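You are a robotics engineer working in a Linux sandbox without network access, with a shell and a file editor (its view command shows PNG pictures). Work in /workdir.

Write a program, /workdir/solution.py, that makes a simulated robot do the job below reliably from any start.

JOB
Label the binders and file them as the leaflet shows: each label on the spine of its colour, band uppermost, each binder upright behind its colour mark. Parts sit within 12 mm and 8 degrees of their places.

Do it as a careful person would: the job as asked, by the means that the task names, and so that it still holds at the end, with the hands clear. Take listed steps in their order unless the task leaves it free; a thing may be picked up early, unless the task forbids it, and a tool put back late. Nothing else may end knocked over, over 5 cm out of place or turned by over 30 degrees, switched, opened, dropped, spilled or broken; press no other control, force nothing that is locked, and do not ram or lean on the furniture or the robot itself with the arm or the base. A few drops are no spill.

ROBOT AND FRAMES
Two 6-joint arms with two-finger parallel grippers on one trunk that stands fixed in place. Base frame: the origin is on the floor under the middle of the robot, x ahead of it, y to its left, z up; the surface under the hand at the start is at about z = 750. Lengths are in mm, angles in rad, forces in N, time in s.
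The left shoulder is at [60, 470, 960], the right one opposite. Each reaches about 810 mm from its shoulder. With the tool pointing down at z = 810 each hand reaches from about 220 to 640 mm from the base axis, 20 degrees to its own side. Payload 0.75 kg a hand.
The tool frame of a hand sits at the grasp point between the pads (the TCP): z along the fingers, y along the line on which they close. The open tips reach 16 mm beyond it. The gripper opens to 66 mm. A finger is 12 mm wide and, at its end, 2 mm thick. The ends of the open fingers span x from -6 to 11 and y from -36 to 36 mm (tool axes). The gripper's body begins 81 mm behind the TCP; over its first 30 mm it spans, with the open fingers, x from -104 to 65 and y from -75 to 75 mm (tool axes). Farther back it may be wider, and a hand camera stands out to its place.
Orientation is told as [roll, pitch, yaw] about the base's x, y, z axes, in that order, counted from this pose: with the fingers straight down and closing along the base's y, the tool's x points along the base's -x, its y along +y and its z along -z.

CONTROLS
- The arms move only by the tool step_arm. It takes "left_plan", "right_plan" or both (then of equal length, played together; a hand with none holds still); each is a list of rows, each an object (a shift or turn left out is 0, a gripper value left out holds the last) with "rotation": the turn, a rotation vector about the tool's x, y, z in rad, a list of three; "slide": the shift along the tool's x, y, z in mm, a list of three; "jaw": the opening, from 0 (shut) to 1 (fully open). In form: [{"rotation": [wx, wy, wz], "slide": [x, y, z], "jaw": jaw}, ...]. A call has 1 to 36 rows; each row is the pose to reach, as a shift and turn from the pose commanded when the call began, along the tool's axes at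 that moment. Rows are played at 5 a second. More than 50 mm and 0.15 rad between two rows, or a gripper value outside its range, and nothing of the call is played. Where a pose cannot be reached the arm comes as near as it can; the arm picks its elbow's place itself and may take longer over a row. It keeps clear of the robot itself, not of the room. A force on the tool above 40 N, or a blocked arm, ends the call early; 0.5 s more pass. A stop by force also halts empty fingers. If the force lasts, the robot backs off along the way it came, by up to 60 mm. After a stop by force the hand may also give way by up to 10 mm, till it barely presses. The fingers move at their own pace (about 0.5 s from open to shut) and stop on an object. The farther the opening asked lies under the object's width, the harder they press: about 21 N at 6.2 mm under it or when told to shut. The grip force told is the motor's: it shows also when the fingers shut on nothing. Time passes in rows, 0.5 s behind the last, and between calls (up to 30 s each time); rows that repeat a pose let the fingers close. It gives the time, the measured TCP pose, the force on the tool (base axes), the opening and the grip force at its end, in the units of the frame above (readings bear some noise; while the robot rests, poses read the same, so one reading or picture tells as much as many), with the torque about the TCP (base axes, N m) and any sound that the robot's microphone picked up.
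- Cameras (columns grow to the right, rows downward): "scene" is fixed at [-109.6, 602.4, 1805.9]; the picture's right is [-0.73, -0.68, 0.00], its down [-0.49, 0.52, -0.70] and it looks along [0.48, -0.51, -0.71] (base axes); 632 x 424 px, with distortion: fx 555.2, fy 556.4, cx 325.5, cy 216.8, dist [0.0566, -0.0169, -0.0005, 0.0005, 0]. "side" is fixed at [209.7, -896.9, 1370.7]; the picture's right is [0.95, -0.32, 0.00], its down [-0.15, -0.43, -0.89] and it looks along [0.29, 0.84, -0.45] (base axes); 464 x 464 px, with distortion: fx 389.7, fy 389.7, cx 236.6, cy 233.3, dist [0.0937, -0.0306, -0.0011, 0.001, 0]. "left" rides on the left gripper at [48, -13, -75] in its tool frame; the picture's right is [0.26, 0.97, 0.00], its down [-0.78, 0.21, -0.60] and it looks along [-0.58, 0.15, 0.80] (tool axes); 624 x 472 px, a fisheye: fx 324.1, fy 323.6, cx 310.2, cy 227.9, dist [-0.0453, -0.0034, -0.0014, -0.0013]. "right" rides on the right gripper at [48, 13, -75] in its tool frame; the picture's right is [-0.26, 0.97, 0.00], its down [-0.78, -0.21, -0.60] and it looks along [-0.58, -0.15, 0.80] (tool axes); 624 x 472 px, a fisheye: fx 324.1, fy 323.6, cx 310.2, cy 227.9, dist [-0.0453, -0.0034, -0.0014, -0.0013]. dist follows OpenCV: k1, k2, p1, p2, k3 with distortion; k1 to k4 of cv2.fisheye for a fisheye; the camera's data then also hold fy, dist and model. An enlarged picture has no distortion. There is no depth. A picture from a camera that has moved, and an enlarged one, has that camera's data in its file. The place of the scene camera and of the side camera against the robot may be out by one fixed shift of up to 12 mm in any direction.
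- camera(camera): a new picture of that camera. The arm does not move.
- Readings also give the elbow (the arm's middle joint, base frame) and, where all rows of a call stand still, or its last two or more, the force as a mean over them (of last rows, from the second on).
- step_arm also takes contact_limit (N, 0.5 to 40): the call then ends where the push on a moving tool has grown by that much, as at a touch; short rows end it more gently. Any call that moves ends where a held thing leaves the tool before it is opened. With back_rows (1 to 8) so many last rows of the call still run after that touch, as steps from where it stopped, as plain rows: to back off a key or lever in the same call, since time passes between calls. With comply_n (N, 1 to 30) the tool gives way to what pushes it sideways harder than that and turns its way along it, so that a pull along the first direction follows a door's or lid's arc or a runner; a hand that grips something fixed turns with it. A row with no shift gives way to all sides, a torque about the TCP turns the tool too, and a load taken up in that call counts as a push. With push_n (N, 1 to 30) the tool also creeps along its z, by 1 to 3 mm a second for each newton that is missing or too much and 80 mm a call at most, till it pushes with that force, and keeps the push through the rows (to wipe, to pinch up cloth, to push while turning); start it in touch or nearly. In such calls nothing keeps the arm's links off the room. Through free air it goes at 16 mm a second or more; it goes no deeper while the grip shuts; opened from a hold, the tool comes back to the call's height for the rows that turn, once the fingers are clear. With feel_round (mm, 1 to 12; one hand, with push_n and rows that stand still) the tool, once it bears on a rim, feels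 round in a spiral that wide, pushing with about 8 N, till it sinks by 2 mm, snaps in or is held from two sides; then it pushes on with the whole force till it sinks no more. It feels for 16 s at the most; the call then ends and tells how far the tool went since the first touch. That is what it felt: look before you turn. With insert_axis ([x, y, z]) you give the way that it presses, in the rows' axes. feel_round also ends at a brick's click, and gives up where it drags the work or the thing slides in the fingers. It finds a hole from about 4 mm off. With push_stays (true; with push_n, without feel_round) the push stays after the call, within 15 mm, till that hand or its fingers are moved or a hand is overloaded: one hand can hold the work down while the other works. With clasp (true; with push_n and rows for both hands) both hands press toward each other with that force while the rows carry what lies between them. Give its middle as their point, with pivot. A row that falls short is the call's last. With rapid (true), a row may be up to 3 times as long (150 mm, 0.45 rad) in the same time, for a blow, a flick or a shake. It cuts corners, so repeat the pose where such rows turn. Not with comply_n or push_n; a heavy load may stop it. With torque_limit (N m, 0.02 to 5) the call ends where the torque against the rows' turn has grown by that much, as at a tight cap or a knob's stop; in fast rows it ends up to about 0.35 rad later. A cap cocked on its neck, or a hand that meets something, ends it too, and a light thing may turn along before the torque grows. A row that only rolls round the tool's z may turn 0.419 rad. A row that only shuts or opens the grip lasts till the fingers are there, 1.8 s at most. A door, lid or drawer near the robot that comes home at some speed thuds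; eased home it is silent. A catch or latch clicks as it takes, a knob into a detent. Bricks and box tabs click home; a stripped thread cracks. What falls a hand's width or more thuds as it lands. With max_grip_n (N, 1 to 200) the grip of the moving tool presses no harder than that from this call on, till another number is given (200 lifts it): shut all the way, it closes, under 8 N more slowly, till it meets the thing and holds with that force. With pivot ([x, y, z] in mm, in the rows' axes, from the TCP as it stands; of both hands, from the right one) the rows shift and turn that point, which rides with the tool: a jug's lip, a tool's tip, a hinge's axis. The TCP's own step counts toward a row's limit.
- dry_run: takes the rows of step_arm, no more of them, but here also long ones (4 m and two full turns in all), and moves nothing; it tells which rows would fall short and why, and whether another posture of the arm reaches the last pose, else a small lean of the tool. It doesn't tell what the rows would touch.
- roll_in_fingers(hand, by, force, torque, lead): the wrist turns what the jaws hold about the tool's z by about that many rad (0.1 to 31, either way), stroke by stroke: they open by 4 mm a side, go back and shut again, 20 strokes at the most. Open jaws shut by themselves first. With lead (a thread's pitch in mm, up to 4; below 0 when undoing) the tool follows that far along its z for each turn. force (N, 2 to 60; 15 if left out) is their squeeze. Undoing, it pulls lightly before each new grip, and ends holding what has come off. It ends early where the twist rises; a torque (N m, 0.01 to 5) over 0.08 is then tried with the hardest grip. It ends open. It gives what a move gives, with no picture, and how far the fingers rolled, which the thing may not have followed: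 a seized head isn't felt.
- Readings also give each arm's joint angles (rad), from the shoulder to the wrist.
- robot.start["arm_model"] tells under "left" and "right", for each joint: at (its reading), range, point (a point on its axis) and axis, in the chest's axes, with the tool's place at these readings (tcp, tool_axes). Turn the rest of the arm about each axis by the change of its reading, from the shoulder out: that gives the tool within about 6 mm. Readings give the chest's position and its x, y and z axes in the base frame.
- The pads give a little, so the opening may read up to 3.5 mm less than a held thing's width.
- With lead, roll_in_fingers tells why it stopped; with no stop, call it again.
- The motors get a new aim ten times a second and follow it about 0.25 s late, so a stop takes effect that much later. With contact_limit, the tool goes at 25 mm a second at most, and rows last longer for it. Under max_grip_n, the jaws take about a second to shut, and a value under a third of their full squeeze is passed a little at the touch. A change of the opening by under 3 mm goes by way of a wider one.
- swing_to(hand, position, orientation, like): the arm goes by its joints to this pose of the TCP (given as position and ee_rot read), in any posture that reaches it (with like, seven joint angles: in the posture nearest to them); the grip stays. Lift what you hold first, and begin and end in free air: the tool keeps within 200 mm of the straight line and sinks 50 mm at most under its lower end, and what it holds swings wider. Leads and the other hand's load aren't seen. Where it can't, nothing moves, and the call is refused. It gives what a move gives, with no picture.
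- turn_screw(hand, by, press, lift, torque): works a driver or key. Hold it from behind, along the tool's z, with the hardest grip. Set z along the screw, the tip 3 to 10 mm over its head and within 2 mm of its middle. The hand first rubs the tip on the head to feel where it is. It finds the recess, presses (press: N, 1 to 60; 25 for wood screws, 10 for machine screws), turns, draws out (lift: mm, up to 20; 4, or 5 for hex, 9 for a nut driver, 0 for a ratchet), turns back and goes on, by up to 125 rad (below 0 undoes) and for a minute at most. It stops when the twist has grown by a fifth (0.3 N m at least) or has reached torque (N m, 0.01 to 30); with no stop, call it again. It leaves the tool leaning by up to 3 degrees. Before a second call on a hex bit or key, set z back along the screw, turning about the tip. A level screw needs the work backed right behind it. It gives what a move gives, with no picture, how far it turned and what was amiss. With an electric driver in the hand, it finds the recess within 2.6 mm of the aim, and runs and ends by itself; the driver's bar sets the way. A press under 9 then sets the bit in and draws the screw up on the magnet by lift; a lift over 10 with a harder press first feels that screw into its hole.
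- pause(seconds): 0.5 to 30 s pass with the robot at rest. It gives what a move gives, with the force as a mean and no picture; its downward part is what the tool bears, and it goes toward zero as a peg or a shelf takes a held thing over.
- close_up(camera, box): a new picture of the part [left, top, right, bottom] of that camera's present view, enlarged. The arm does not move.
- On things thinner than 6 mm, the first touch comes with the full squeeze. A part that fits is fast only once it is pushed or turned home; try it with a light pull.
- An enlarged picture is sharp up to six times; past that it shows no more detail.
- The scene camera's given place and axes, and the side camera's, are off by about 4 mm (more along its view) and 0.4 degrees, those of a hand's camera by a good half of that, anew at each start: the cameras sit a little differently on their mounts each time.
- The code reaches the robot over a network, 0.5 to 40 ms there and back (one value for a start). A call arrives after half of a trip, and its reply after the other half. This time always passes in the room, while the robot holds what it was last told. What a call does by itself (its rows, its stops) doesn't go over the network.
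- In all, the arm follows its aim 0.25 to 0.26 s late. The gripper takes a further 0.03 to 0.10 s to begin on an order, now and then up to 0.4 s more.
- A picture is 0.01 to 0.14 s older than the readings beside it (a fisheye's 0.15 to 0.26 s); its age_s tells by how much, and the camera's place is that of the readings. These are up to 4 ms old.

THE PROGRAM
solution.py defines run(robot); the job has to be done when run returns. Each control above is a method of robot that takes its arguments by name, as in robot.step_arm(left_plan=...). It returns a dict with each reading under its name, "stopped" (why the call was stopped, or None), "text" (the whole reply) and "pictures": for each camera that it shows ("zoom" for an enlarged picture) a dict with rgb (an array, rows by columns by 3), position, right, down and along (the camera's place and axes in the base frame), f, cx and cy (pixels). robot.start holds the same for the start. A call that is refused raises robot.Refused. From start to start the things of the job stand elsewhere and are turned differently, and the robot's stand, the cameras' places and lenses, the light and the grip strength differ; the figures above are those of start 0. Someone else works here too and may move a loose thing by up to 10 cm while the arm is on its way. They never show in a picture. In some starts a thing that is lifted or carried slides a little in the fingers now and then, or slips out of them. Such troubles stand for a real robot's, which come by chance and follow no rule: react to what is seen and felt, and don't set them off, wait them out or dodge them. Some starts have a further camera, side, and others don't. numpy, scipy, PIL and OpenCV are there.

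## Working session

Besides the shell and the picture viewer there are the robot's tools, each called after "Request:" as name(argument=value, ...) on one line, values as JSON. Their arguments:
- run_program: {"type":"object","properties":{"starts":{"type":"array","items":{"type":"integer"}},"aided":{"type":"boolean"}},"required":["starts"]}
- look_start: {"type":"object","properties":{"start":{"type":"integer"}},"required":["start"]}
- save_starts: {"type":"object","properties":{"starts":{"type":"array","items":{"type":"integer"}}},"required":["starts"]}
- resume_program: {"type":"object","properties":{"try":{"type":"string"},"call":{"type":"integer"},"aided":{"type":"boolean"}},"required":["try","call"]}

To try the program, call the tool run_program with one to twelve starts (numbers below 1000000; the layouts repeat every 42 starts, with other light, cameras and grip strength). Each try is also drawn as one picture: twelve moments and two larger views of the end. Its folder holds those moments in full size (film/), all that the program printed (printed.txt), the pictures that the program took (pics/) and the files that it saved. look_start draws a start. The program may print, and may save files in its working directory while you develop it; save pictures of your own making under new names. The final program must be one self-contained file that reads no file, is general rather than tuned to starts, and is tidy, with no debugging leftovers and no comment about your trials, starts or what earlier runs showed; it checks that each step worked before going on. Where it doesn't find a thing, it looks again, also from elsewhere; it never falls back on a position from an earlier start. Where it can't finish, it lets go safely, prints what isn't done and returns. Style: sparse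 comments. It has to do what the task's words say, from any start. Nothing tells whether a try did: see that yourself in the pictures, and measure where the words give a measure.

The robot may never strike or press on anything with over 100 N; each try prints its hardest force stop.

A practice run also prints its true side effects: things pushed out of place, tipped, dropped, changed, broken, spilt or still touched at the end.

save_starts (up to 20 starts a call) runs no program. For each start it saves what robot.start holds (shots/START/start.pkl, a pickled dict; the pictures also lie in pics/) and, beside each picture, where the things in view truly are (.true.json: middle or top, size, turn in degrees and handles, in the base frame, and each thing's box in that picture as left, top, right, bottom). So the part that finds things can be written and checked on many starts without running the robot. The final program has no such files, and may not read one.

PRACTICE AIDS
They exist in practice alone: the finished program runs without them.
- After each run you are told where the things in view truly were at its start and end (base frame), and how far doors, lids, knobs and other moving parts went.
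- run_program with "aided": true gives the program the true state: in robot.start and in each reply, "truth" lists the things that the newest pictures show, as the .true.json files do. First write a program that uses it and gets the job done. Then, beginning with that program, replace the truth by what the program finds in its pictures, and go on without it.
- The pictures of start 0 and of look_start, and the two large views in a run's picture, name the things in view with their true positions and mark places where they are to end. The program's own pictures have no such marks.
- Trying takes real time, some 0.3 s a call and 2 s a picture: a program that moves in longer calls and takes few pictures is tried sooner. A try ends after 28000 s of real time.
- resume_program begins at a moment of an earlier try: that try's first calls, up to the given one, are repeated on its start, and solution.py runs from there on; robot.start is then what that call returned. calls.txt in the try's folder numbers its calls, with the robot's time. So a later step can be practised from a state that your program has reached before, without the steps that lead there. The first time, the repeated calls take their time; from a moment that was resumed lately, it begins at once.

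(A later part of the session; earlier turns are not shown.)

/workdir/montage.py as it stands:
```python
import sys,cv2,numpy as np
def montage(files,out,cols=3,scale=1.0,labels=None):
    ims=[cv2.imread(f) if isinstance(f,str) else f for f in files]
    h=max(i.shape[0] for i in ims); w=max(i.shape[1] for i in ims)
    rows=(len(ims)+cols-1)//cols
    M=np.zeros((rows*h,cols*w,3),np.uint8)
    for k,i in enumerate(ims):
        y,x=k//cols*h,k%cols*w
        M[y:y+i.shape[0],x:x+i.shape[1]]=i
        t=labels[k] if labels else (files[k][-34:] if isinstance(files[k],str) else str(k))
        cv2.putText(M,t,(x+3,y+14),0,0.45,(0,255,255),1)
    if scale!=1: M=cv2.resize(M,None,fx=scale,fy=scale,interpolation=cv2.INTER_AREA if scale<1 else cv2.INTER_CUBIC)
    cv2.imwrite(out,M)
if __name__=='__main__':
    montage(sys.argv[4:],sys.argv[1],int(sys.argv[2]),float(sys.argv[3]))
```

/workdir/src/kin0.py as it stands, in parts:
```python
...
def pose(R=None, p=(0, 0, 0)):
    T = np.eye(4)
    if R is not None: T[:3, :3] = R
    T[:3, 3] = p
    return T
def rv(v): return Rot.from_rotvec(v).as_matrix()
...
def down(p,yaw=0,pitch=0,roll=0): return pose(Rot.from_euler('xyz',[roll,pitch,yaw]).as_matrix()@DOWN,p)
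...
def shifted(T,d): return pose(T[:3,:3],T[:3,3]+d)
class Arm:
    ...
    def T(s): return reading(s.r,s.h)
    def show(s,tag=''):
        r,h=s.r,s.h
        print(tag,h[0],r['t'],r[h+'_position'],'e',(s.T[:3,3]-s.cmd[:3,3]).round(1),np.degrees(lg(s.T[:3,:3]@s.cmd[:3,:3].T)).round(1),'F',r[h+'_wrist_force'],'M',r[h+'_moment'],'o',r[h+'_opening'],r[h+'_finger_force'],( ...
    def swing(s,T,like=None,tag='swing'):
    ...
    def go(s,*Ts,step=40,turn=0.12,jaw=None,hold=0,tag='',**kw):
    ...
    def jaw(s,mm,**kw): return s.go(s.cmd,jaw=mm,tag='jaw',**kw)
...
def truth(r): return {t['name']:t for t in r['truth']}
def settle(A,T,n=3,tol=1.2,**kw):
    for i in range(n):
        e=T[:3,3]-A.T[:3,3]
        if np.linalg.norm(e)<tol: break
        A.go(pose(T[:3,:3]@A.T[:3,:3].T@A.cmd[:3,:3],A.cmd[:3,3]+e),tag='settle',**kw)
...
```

Request:
resume_program(try="011_start28", call=28, aided=true)

```text
start 28: the program ran to its end; ended at 53 s after 25 calls; force stops 0; side effects: none; picture: runs/015_start28/film.png
truly, at the start (base frame, mm): binder holder middle [471.0, -312.0, 845.0], turned -1.0 degrees; red binder middle [486.0, 367.0, 842.0], turned -89.0 degrees; red spine label middle [388.0, 89.0, 810.0], turned -61.0 degrees; blue binder middle [483.0, 499.0, 842.0], turned -89.0 degrees; blue spine label middle [440.0, -6.0, 810.0], turned -61.0 degrees; yellow binder middle [488.0, 279.0, 842.0], turned -89.0 degrees; yellow spine label middle [371.0, 120.0, 810.0], turned -61.0 degrees; green binder middle [484.0, 455.0, 842.0], turned -89.0 degrees; green spine label middle [457.0, -38.0, 810.0], turned -61.0 degrees; purple binder middle [487.0, 323.0, 842.0], turned -89.0 degrees; purple spine label middle [405.0, 57.0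, 810.0], turned -61.0 degrees; orange binder middle [485.0, 411.0, 842.0], turned -89.0 degrees; orange spine label middle [423.0, 25.0, 810.0], turned -61.0 degrees; label block middle [436.0, 53.0, 780.0], turned -61.0 degrees; slotted sorter middle [485.0, 389.0, 775.0], turned -89.0 degrees; leaflet middle [702.0, 57.0, 889.0], turned -90.0 degrees
truly, at the end (base frame, mm): binder holder middle [471.0, -312.0, 845.0], turned -1.0 degrees; red binder middle [486.0, 367.0, 842.0], turned -89.0 degrees; red spine label middle [388.0, 89.0, 810.0], turned -61.0 degrees; blue binder middle [483.0, 499.0, 842.0], turned -89.0 degrees; blue spine label middle [440.0, -6.0, 810.0], turned -61.0 degrees; yellow binder middle [490.0, 279.0, 842.0], turned -90.0 degrees; yellow spine label middle [534.0, 277.0, 926.0], turned -87.0 degrees; green binder middle [484.0, 455.0, 842.0], turned -89.0 degrees; green spine label middle [457.0, -38.0, 810.0], turned -61.0 degrees; purple binder middle [487.0, 323.0, 842.0], turned -89.0 degrees; purple spine label middle [405.0, 57.0, 810.0], turned -61.0 degrees; orange binder middle [485.0, 411.0, 842.0], turned -89.0 degrees; orange spine label middle [423.0, 25.0, 810.0], turned -61.0 degrees; label block middle [436.0, 53.0, 780.0], turned -61.0 degrees; slotted sorter middle [485.0, 389.0, 775.0], turned -89.0 degrees; leaflet middle [702.0, 57.0, 889.0], turned -90.0 degrees
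616  0.108  2.096  1.658  0.489  2.745]
[array([-0.523,  0.131,  1.788,  0.521,  0.62 , -2.385]), array([-0.523,  0.131,  1.788, -2.621, -0.62 ,  0.756])]
 l 35.0 [520.8, 269.7, 1080.5] e [ -0.2  -1.3 -17. ] [ 1.   1.8 -0.3] F [1.7, -0.3, -2.0] M [-0.02, -0.06, -0.06] o 0.0 27.5  
   dq [-0.001  0.021  0.014 -0.004  0.002  0.007]
 l 36.2 [519.5, 271.4, 993.5] e [-1.5  0.4 -4. ] [0.2 0.8 0. ] F [0.6, -1.3, 3.7] M [0.01, 0.07, 0.02] o 0.0 27.3  
steep ([538.0, 273.0, 969.0], -89.0, 51, [943.0, 995.0]) [488.0, 279.0, 842.0]
 l 36.9 [519.3, 271.4, 992.6] e [-1.7  0.4 -4.9] [0.3 0.8 0. ] F [1.0, -0.5, 3.5] M [0.09, 0.12, 0.02] o 0.0 27.7  
yaw ([538.0, 273.0, 968.0], -89.0, 51, [942.0, 995.0]) [488.0, 279.0, 842.0]
 l 38.6 [520.4, 276.3, 976.8] e [-2.1 -1.4 -4.7] [ 0.1  0.7 -0. ] F [0.1, -1.2, 4.8] M [0.07, 0.13, 0.04] o 0.0 26.8  
touch ([539.0, 278.0, 953.0], -89.0, 51, [926.0, 979.0]) [488.0, 279.0, 842.0]
 l 39.8 [519.8, 277.3, 972.9] e [ -5.7  -0.4 -10.6] [ 0.5  1.5 -0.3] F [-8.2, 3.1, 0.0] M [-0.04, -0.09, 0.0] o 12.1 0.1  
open ([537.0, 279.0, 948.0], -91.0, 41, [926.0, 970.0]) [488.0, 279.0, 842.0]
 l 41.5 [513.8, 281.0, 958.6] e [  0.3   3.3 -12.9] [0.7 1.4 0.4] F [8.0, -2.5, 1.1] M [0.1, 0.1, 0.06] o 16.1 0.1  
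arc1 ([534.0, 283.0, 940.0], -92.0, 25, [926.0, 955.0]) [488.0, 279.0, 842.0]
 l 43.0 [509.1, 280.3, 950.6] e [ 0.6  2.6 -7.9] [0.5 1.1 0.4] F [4.0, -0.9, 1.1] M [0.09, 0.1, 0.06] o 20.1 0.1  
arc2 ([530.0, 283.0, 936.0], -91.0, 17, [926.0, 945.0]) [488.0, 279.0, 842.0]
 l 44.8 [507.9, 277.7, 948.4] e [ -5.1   0.  -10.3] [ 0.5  1.3 -0.3] F [-7.9, 3.3, -0.8] M [-0.02, -0.07, 0.04] o 20.1 0.2  
turn ([526.0, 280.0, 936.0], -87.0, 18, [926.0, 947.0]) [488.0, 279.0, 842.0]
 l 47.1 [514.8, 277.8, 951.2] e [-2.6  0.1 -6.6] [ 0.4  0.9 -0.2] F [-2.6, 0.5, 0.2] M [0.04, 0.01, 0.02] o 19.8 0.0  
turn ([534.0, 277.0, 926.0], -87.0, 0, [926.0, 926.0]) [490.0, 279.0, 842.0]
 l 48.8 [516.4, 277.9, 946.5] e [-5.1  0.2 -9.4] [ 0.7  1.1 -0.2] F [-9.8, 3.5, -1.4] M [0.07, -0.07, 0.07] o 19.8 0.1  
turn ([534.0, 277.0, 926.0], -87.0, 0, [926.0, 926.0]) [490.0, 279.0, 842.0]
 l 50.2 [519.7, 276.6, 943.3] e [-1.8 -1.1 -4.6] [ 0.4  0.5 -0.2] F [1.2, -0.8, 3.4] M [0.09, 0.05, 0.0] o 19.8 0.0  
press ([534.0, 277.0, 926.0], -87.0, 0, [926.0, 926.0]) [490.0, 279.0, 842.0]
 l 52.7 [518.5, 277.0, 972.6] e [ -3.   -0.7 -15.3] [ 0.8  1.8 -0.5] F [-6.0, 2.7, -3.0] M [0.01, -0.11, -0.02] o 19.8 0.1  
up ([534.0, 277.0, 926.0], -87.0, 0, [926.0, 926.0]) [490.0, 279.0, 842.0]
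```

```bash
cd /workdir; d=$(ls -d runs/* | tail -1); python3 montage.py v/a.png 5 0.55 $(ls $d/pics/*zoom.png | tail -10)
```

```text
(no output)
```

View /workdir/v/a.png

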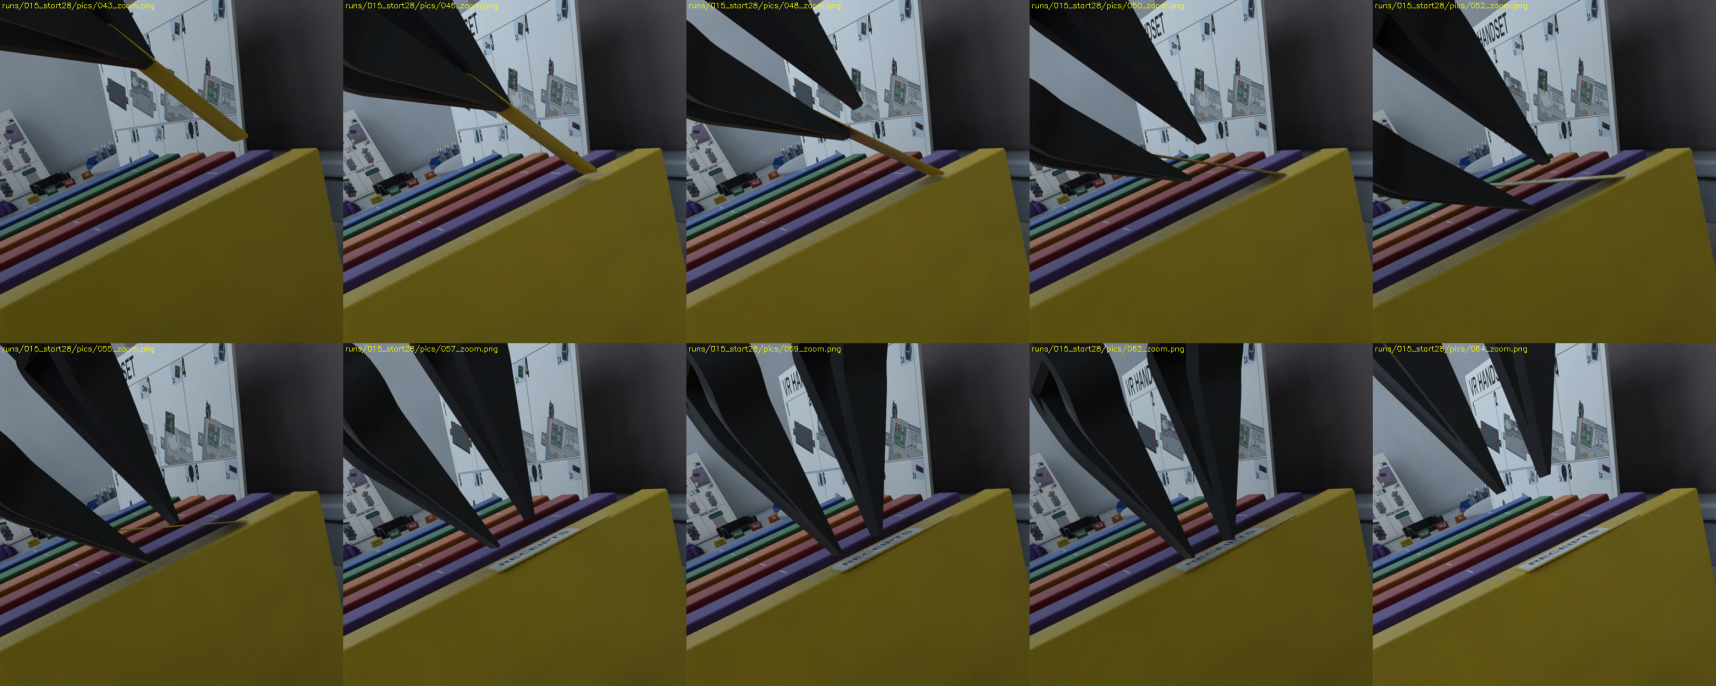

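```bash
cd /workdir; tail -9 runs/015_start28/calls.txt | tr '\n' ';'; cat > exp1.py <<'E'
def run(robot):
    L,R=Arm(robot,'left'),Arm(robot,'right')
    L.cmd=pose(rv(-np.radians([.4,.9,-.2]))@L.T[:3,:3],L.T[:3,3]-[-2.6,.1,-6.6])
    def see(tag):
        r=robot.camera(camera='right'); T=truth(r)
        for n in ('yellow spine label','yellow binder'):
            t=T.get(n); print('  ',tag,n,t and (t['centre'],t['yaw'],t['tilt'],t['foot_top_z']))
    L.go(shifted(L.cmd,[0,0,60]))
    L.go(down([487,277,1000],0.0),jaw=32)
    settle(L,down([487,277,945]),2)
    robot.camera(camera='left')
    L.go(shifted(L.cmd,[0,0,-36]),step=10)
    print(robot.pause(seconds=.5)['left_mean force'])
    L.jaw(0,hold=3); robot.camera(camera='left')
    L.go(shifted(L.cmd,[0,0,200]),step=20); see('up'); print(robot.pause(seconds=.5)['left_mean force'])
    robot.camera(camera='left')
    L.go(down([380,330,1120],0))
    for p in (-.5,-1.0,-1.57):
        L.go(down([380,330,1120],0,p),turn=.07); see(str(p))
    robot.camera(camera='left')
    robot.pause(seconds=5); see('wait')
    robot.camera(camera='left')
E
cat src/kin0.py src/vis0.py exp1.py > solution.py; rm v/a.png
```

```text
45 44.8 s close_up;46 47.1 s step_arm;47 47.1 s close_up;48 48.8 s step_arm;49 48.8 s close_up;50 50.2 s step_arm;51 50.2 s close_up;52 52.7 s step_arm;53 52.7 s close_up;
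```

Request:
resume_program(try="015_start28", call=46, aided=true)

```text
start 28: the program ran to its end; ended at 74 s after 24 calls; force stops 0; side effects: lb binder yellow is still touched; lb label yellow is still touched; picture: runs/016_start28/film.png
truly, at the start (base frame, mm): binder holder middle [471.0, -312.0, 845.0], turned -1.0 degrees; red binder middle [486.0, 367.0, 842.0], turned -89.0 degrees; red spine label middle [388.0, 89.0, 810.0], turned -61.0 degrees; blue binder middle [483.0, 499.0, 842.0], turned -89.0 degrees; blue spine label middle [440.0, -6.0, 810.0], turned -61.0 degrees; yellow binder middle [488.0, 279.0, 842.0], turned -89.0 degrees; yellow spine label middle [371.0, 120.0, 810.0], turned -61.0 degrees; green binder middle [484.0, 455.0, 842.0], turned -89.0 degrees; green spine label middle [457.0, -38.0, 810.0], turned -61.0 degrees; purple binder middle [487.0, 323.0, 842.0], turned -89.0 degrees; purple spine label middle [405.0, 57.0, 810.0], turned -61.0 degrees; orange binder middle [485.0, 411.0, 842.0], turned -89.0 degrees; orange spine label middle [423.0, 25.0, 810.0], turned -61.0 degrees; label block middle [436.0, 53.0, 780.0], turned -61.0 degrees; slotted sorter middle [485.0, 389.0, 775.0], turned -89.0 degrees; leaflet middle [702.0, 57.0, 889.0], turned -90.0 degrees
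truly, at the end (base frame, mm): binder holder middle [471.0, -312.0, 845.0], turned -1.0 degrees; red binder middle [486.0, 367.0, 842.0], turned -89.0 degrees; red spine label middle [388.0, 89.0, 810.0], turned -61.0 degrees; blue binder middle [483.0, 499.0, 842.0], turned -89.0 degrees; blue spine label middle [440.0, -6.0, 810.0], turned -61.0 degrees; yellow binder middle [450.0, 346.0, 1100.0], turned -88.0 degrees; green binder middle [484.0, 455.0, 842.0], turned -89.0 degrees; green spine label middle [457.0, -38.0, 810.0], turned -61.0 degrees; purple binder middle [549.0, 323.0, 842.0], turned -90.0 degrees; purple spine label middle [405.0, 57.0, 810.0], turned -61.0 degrees; orange binder middle [485.0, 411.0, 842.0], turned -89.0 degrees; orange spine label middle [423.0, 25.0, 810.0], turned -61.0 degrees; label block middle [436.0, 53.0, 780.0], turned -61.0 degrees; leaflet middle [702.0, 57.0, 889.0], turned -90.0 degrees; slotted sorter middle [485.0, 389.0, 775.0], turned -89.0 degrees
 l 48.0 [514.4, 277.8, 995.5] e [ -3.    0.9 -25.5] [ 1.4  2.9 -0.4] F [-0.5, -1.0, -2.8] M [0.01, -0.04, 0.11] o 19.8 0.0  
 l 51.3 [485.2, 281.0, 988.5] e [ -1.8   4.  -11.5] [0.7 1.6 0.5] F [-7.6, 4.1, -2.0] M [-0.07, -0.08, 0.1] o 31.9 0.2  
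settle l 52.2 [488.7, 276.9, 948.1] e [-0.1  3.9 -8.4] [ 0.5  0.9 -0. ] F [1.8, 0.0, 1.8] M [0.04, -0.01, 0.04] o 31.9 0.1  
settle l 52.9 [487.1, 277.2, 944.5] e [ 0.   4.1 -8.9] [ 0.6  0.9 -0.4] F [-1.8, 2.0, 1.6] M [0.0, -0.07, -0.06] o 31.9 0.1  
 l 54.3 [486.9, 276.4, 910.6] e [-0.2  3.3 -6.8] [ 0.6  0.9 -0.4] F [0.8, -0.1, 2.3] M [0.04, 0.06, -0.05] o 31.9 0.0  
[1.28, -0.3, 3.13]
jaw l 56.8 [487.2, 276.6, 909.5] e [ 0.1  3.5 -7.9] [ 0.6  0.8 -0.5] F [4.2, -1.4, 6.7] M [0.05, 0.18, -0.13] o 22.0 29.0  
 l 59.5 [487.1, 275.2, 1104.0] e [  0.    2.1 -13.4] [ 0.8  1.5 -0.5] F [-11.5, 6.7, -8.4] M [0.06, 0.01, -0.01] o 21.7 29.4  
   up yellow spine label ([533.0, 275.0, 1121.0], -87.0, 0, [1120.0, 1121.0])
   up yellow binder ([490.0, 275.0, 1037.0], -90.0, 90, [952.0, 1121.0])
[-12.64, 5.83, -9.63]
 l 61.9 [384.0, 327.5, 1106.4] e [  4.   -2.5 -13.6] [ 0.8  1.7 -0.6] F [7.5, -3.9, 2.4] M [0.07, 0.04, 0.08] o 21.7 29.3  
 l 64.0 [382.3, 330.5, 1107.6] e [  2.3   0.5 -12.4] [ 0.7  2.1 -0.5] F [6.1, -3.3, 1.2] M [-0.01, 0.17, -0.05] o 21.7 29.2  
   -0.5 yellow spine label ([182.0, 324.0, 971.0], 18.0, 111, [939.0, 1003.0])
   -0.5 yellow binder ([414.0, 330.0, 1047.0], -88.0, 64, [922.0, 1171.0])
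 l 66.1 [381.8, 331.7, 1107.3] e [  1.8   1.7 -12.7] [ 0.8  2.1 -0.1] F [3.8, -3.7, 1.0] M [0.04, 0.31, 0.05] o 21.4 28.8  
   -1.0 yellow spine label ([63.0, 282.0, 833.0], 111.0, 0, [833.0, 833.0])
   -1.0 yellow binder ([436.0, 335.0, 1063.0], -88.0, 39, [923.0, 1202.0])
 l 68.4 [381.3, 333.0, 1110.8] e [ 1.3  3.  -9.2] [0.2 1.5 0.2] F [1.1, 1.4, 1.4] M [0.03, 0.27, -0.04] o 21.4 29.3  
   -1.57 yellow spine label ([63.0, 282.0, 833.0], 111.0, 0, [833.0, 833.0])
   -1.57 yellow binder ([451.0, 347.0, 1101.0], -88.0, 7, [981.0, 1221.0])
   wait yellow spine label ([63.0, 282.0, 833.0], 111.0, 0, [833.0, 833.0])
   wait yellow binder ([450.0, 346.0, 1100.0], -88.0, 7, [980.0, 1221.0])
```

```bash
cd /workdir; d=$(ls -d runs/* | tail -1); python3 montage.py v/a.png 5 0.6 $(ls $d/pics/*.png | tail -10)
```

```text
(no output)
```

View /workdir/v/a.png

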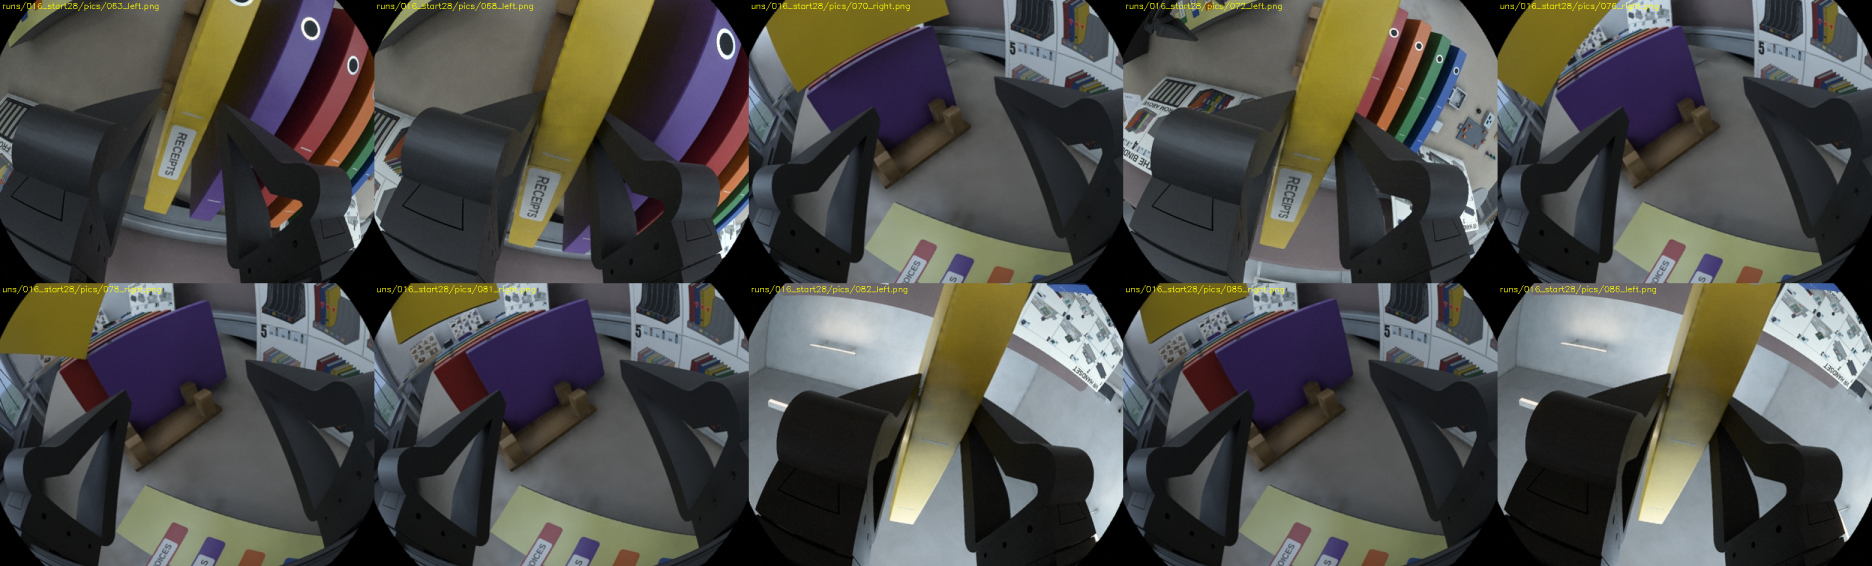

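```bash
cd /workdir; python3 - <<'E'
s=open('src/kin0.py').read()
s=s.replace("r.get('sound') or '')","[l for l in r['text'].split('\\n') if not l.startswith(('t:','left_','right_','chest','left joints','right joints','stopped'))] or '')")
open('src/kin0.py','w').write(s)
s=open('exp1.py').read()
s=s.replace("np.radians([.4,.9,-.2]))@L.T[:3,:3],L.T[:3,3]-[-2.6,.1,-6.6]","np.radians([.8,1.8,-.5]))@L.T[:3,:3],L.T[:3,3]-[-3,-.7,-15.3]")
s=s.replace("[380,330,1120]","[400,330,1170]").replace("    robot.camera(camera='left')\n","").replace("; robot.camera(camera='left')","").replace("(-.5,-1.0,-1.57)","(-.6,-1.57)").replace("L.go(down([400,330,1170],0))","L.go(down([400,330,1140],0))")
open('exp1.py','w').write(s)
E
cat src/kin0.py src/vis0.py exp1.py > solution.py; rm v/a.png
```

```text
(no output)
```

Request:
resume_program(try="015_start28", call=52, aided=true)

```text
start 28: the program ran to its end; ended at 83 s after 17 calls; force stops 0; side effects: lb label yellow is still touched; picture: runs/017_start28/film.png
truly, at the start (base frame, mm): binder holder middle [471.0, -312.0, 845.0], turned -1.0 degrees; red binder middle [486.0, 367.0, 842.0], turned -89.0 degrees; red spine label middle [388.0, 89.0, 810.0], turned -61.0 degrees; blue binder middle [483.0, 499.0, 842.0], turned -89.0 degrees; blue spine label middle [440.0, -6.0, 810.0], turned -61.0 degrees; yellow binder middle [488.0, 279.0, 842.0], turned -89.0 degrees; yellow spine label middle [371.0, 120.0, 810.0], turned -61.0 degrees; green binder middle [484.0, 455.0, 842.0], turned -89.0 degrees; green spine label middle [457.0, -38.0, 810.0], turned -61.0 degrees; purple binder middle [487.0, 323.0, 842.0], turned -89.0 degrees; purple spine label middle [405.0, 57.0, 810.0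], turned -61.0 degrees; orange binder middle [485.0, 411.0, 842.0], turned -89.0 degrees; orange spine label middle [423.0, 25.0, 810.0], turned -61.0 degrees; label block middle [436.0, 53.0, 780.0], turned -61.0 degrees; slotted sorter middle [485.0, 389.0, 775.0], turned -89.0 degrees; leaflet middle [702.0, 57.0, 889.0], turned -90.0 degrees
truly, at the end (base frame, mm): binder holder middle [471.0, -312.0, 845.0], turned -1.0 degrees; red binder middle [486.0, 366.0, 842.0], turned -89.0 degrees; red spine label middle [388.0, 89.0, 810.0], turned -61.0 degrees; blue binder middle [483.0, 498.0, 842.0], turned -89.0 degrees; blue spine label middle [440.0, -6.0, 810.0], turned -61.0 degrees; yellow binder middle [493.0, 278.0, 842.0], turned -89.0 degrees; yellow spine label middle [385.0, 339.0, 1148.0], turned -150.0 degrees; green binder middle [484.0, 454.0, 842.0], turned -89.0 degrees; green spine label middle [457.0, -38.0, 810.0], turned -61.0 degrees; purple binder middle [487.0, 322.0, 842.0], turned -89.0 degrees; purple spine label middle [405.0, 57.0, 810.0], turned -61.0 degrees; orange binder middle [485.0, 410.0, 842.0], turned -89.0 degrees; orange spine label middle [423.0, 25.0, 810.0], turned -61.0 degrees; label block middle [436.0, 53.0, 780.0], turned -61.0 degrees; leaflet middle [702.0, 57.0, 889.0], turned -90.0 degrees; slotted sorter middle [486.0, 388.0, 775.0], turned -89.0 degrees
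 l 54.1 [520.9, 276.6, 1039.1] e [ -0.3  -1.8 -13.7] [ 0.7  1.7 -0.5] F [-12.6, 4.2, -3.6] M [0.04, -0.04, -0.02] o 19.8 0.0  
 l 57.2 [488.4, 278.9, 979.7] e [  1.4   1.9 -20.3] [1.  2.2 0.7] F [11.2, -4.2, 1.5] M [-0.07, 0.01, 0.11] o 31.9 0.2  
settle l 57.9 [485.5, 278.1, 945.1] e [ -0.1   3.  -20.2] [1.1 2.8 0.7] F [11.1, -4.7, -0.4] M [0.09, -0.01, 0.03] o 31.9 0.1  
settle l 58.6 [486.7, 276.0, 944.6] e [ -0.4   2.  -20.6] [1.1 2.6 0.4] F [9.8, -4.2, -0.1] M [0.06, 0.09, 0.02] o 31.9 0.1  
 l 60.0 [488.6, 274.4, 942.0] e [ 1.5  0.4 12.8] [-0.6 -0.6  0.4] F [-1.3, 1.5, 27.5] M [0.46, 0.59, 0.15] o 32.2 0.4  
[-0.99, 1.07, 27.22]
jaw l 67.1 [489.8, 272.5, 940.1] e [ 2.7 -1.5 10.9] [-0.9 -1.   0.3] F [-1.8, 0.9, 21.9] M [-0.3, 0.35, 0.03] o 15.5 29.0  
 l 69.6 [488.8, 274.8, 1115.4] e [  1.7   0.8 -13.8] [0.7 1.8 0.1] F [-10.7, 6.4, -7.3] M [0.08, -0.03, 0.06] o 0.0 26.8  
   up yellow spine label ([480.0, 276.0, 1135.0], -178.0, 87, [1102.0, 1169.0])
   up yellow binder ([493.0, 278.0, 842.0], -89.0, 90, [758.0, 926.0])
[-12.44, 5.85, -7.9]
 l 71.7 [405.0, 324.6, 1126.8] e [  5.   -5.4 -13.2] [ 0.7  1.6 -0.2] F [7.5, -4.2, 4.7] M [0.06, 0.02, 0.09] o 0.0 27.4  
 l 74.0 [403.8, 327.8, 1157.6] e [  3.8  -2.2 -12.4] [ 0.6  2.  -0.3] F [4.8, -2.4, 4.3] M [0.0, 0.1, -0.04] o 0.0 26.7  
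   -0.6 yellow spine label ([385.0, 328.0, 1168.0], -176.0, 87, [1134.0, 1201.0])
   -0.6 yellow binder ([493.0, 278.0, 842.0], -89.0, 90, [758.0, 926.0])
 l 77.4 [403.3, 331.3, 1162.6] e [ 3.3  1.3 -7.4] [-0.1  1.5  0.3] F [1.3, 0.9, 3.5] M [0.01, 0.08, -0.04] o 0.0 26.9  
   -1.57 yellow spine label ([385.0, 340.0, 1149.0], -148.0, 85, [1135.0, 1163.0])
   -1.57 yellow binder ([493.0, 278.0, 842.0], -89.0, 90, [758.0, 926.0])
   wait yellow spine label ([385.0, 339.0, 1148.0], -150.0, 86, [1135.0, 1162.0])
   wait yellow binder ([493.0, 278.0, 842.0], -89.0, 90, [758.0, 926.0])
```

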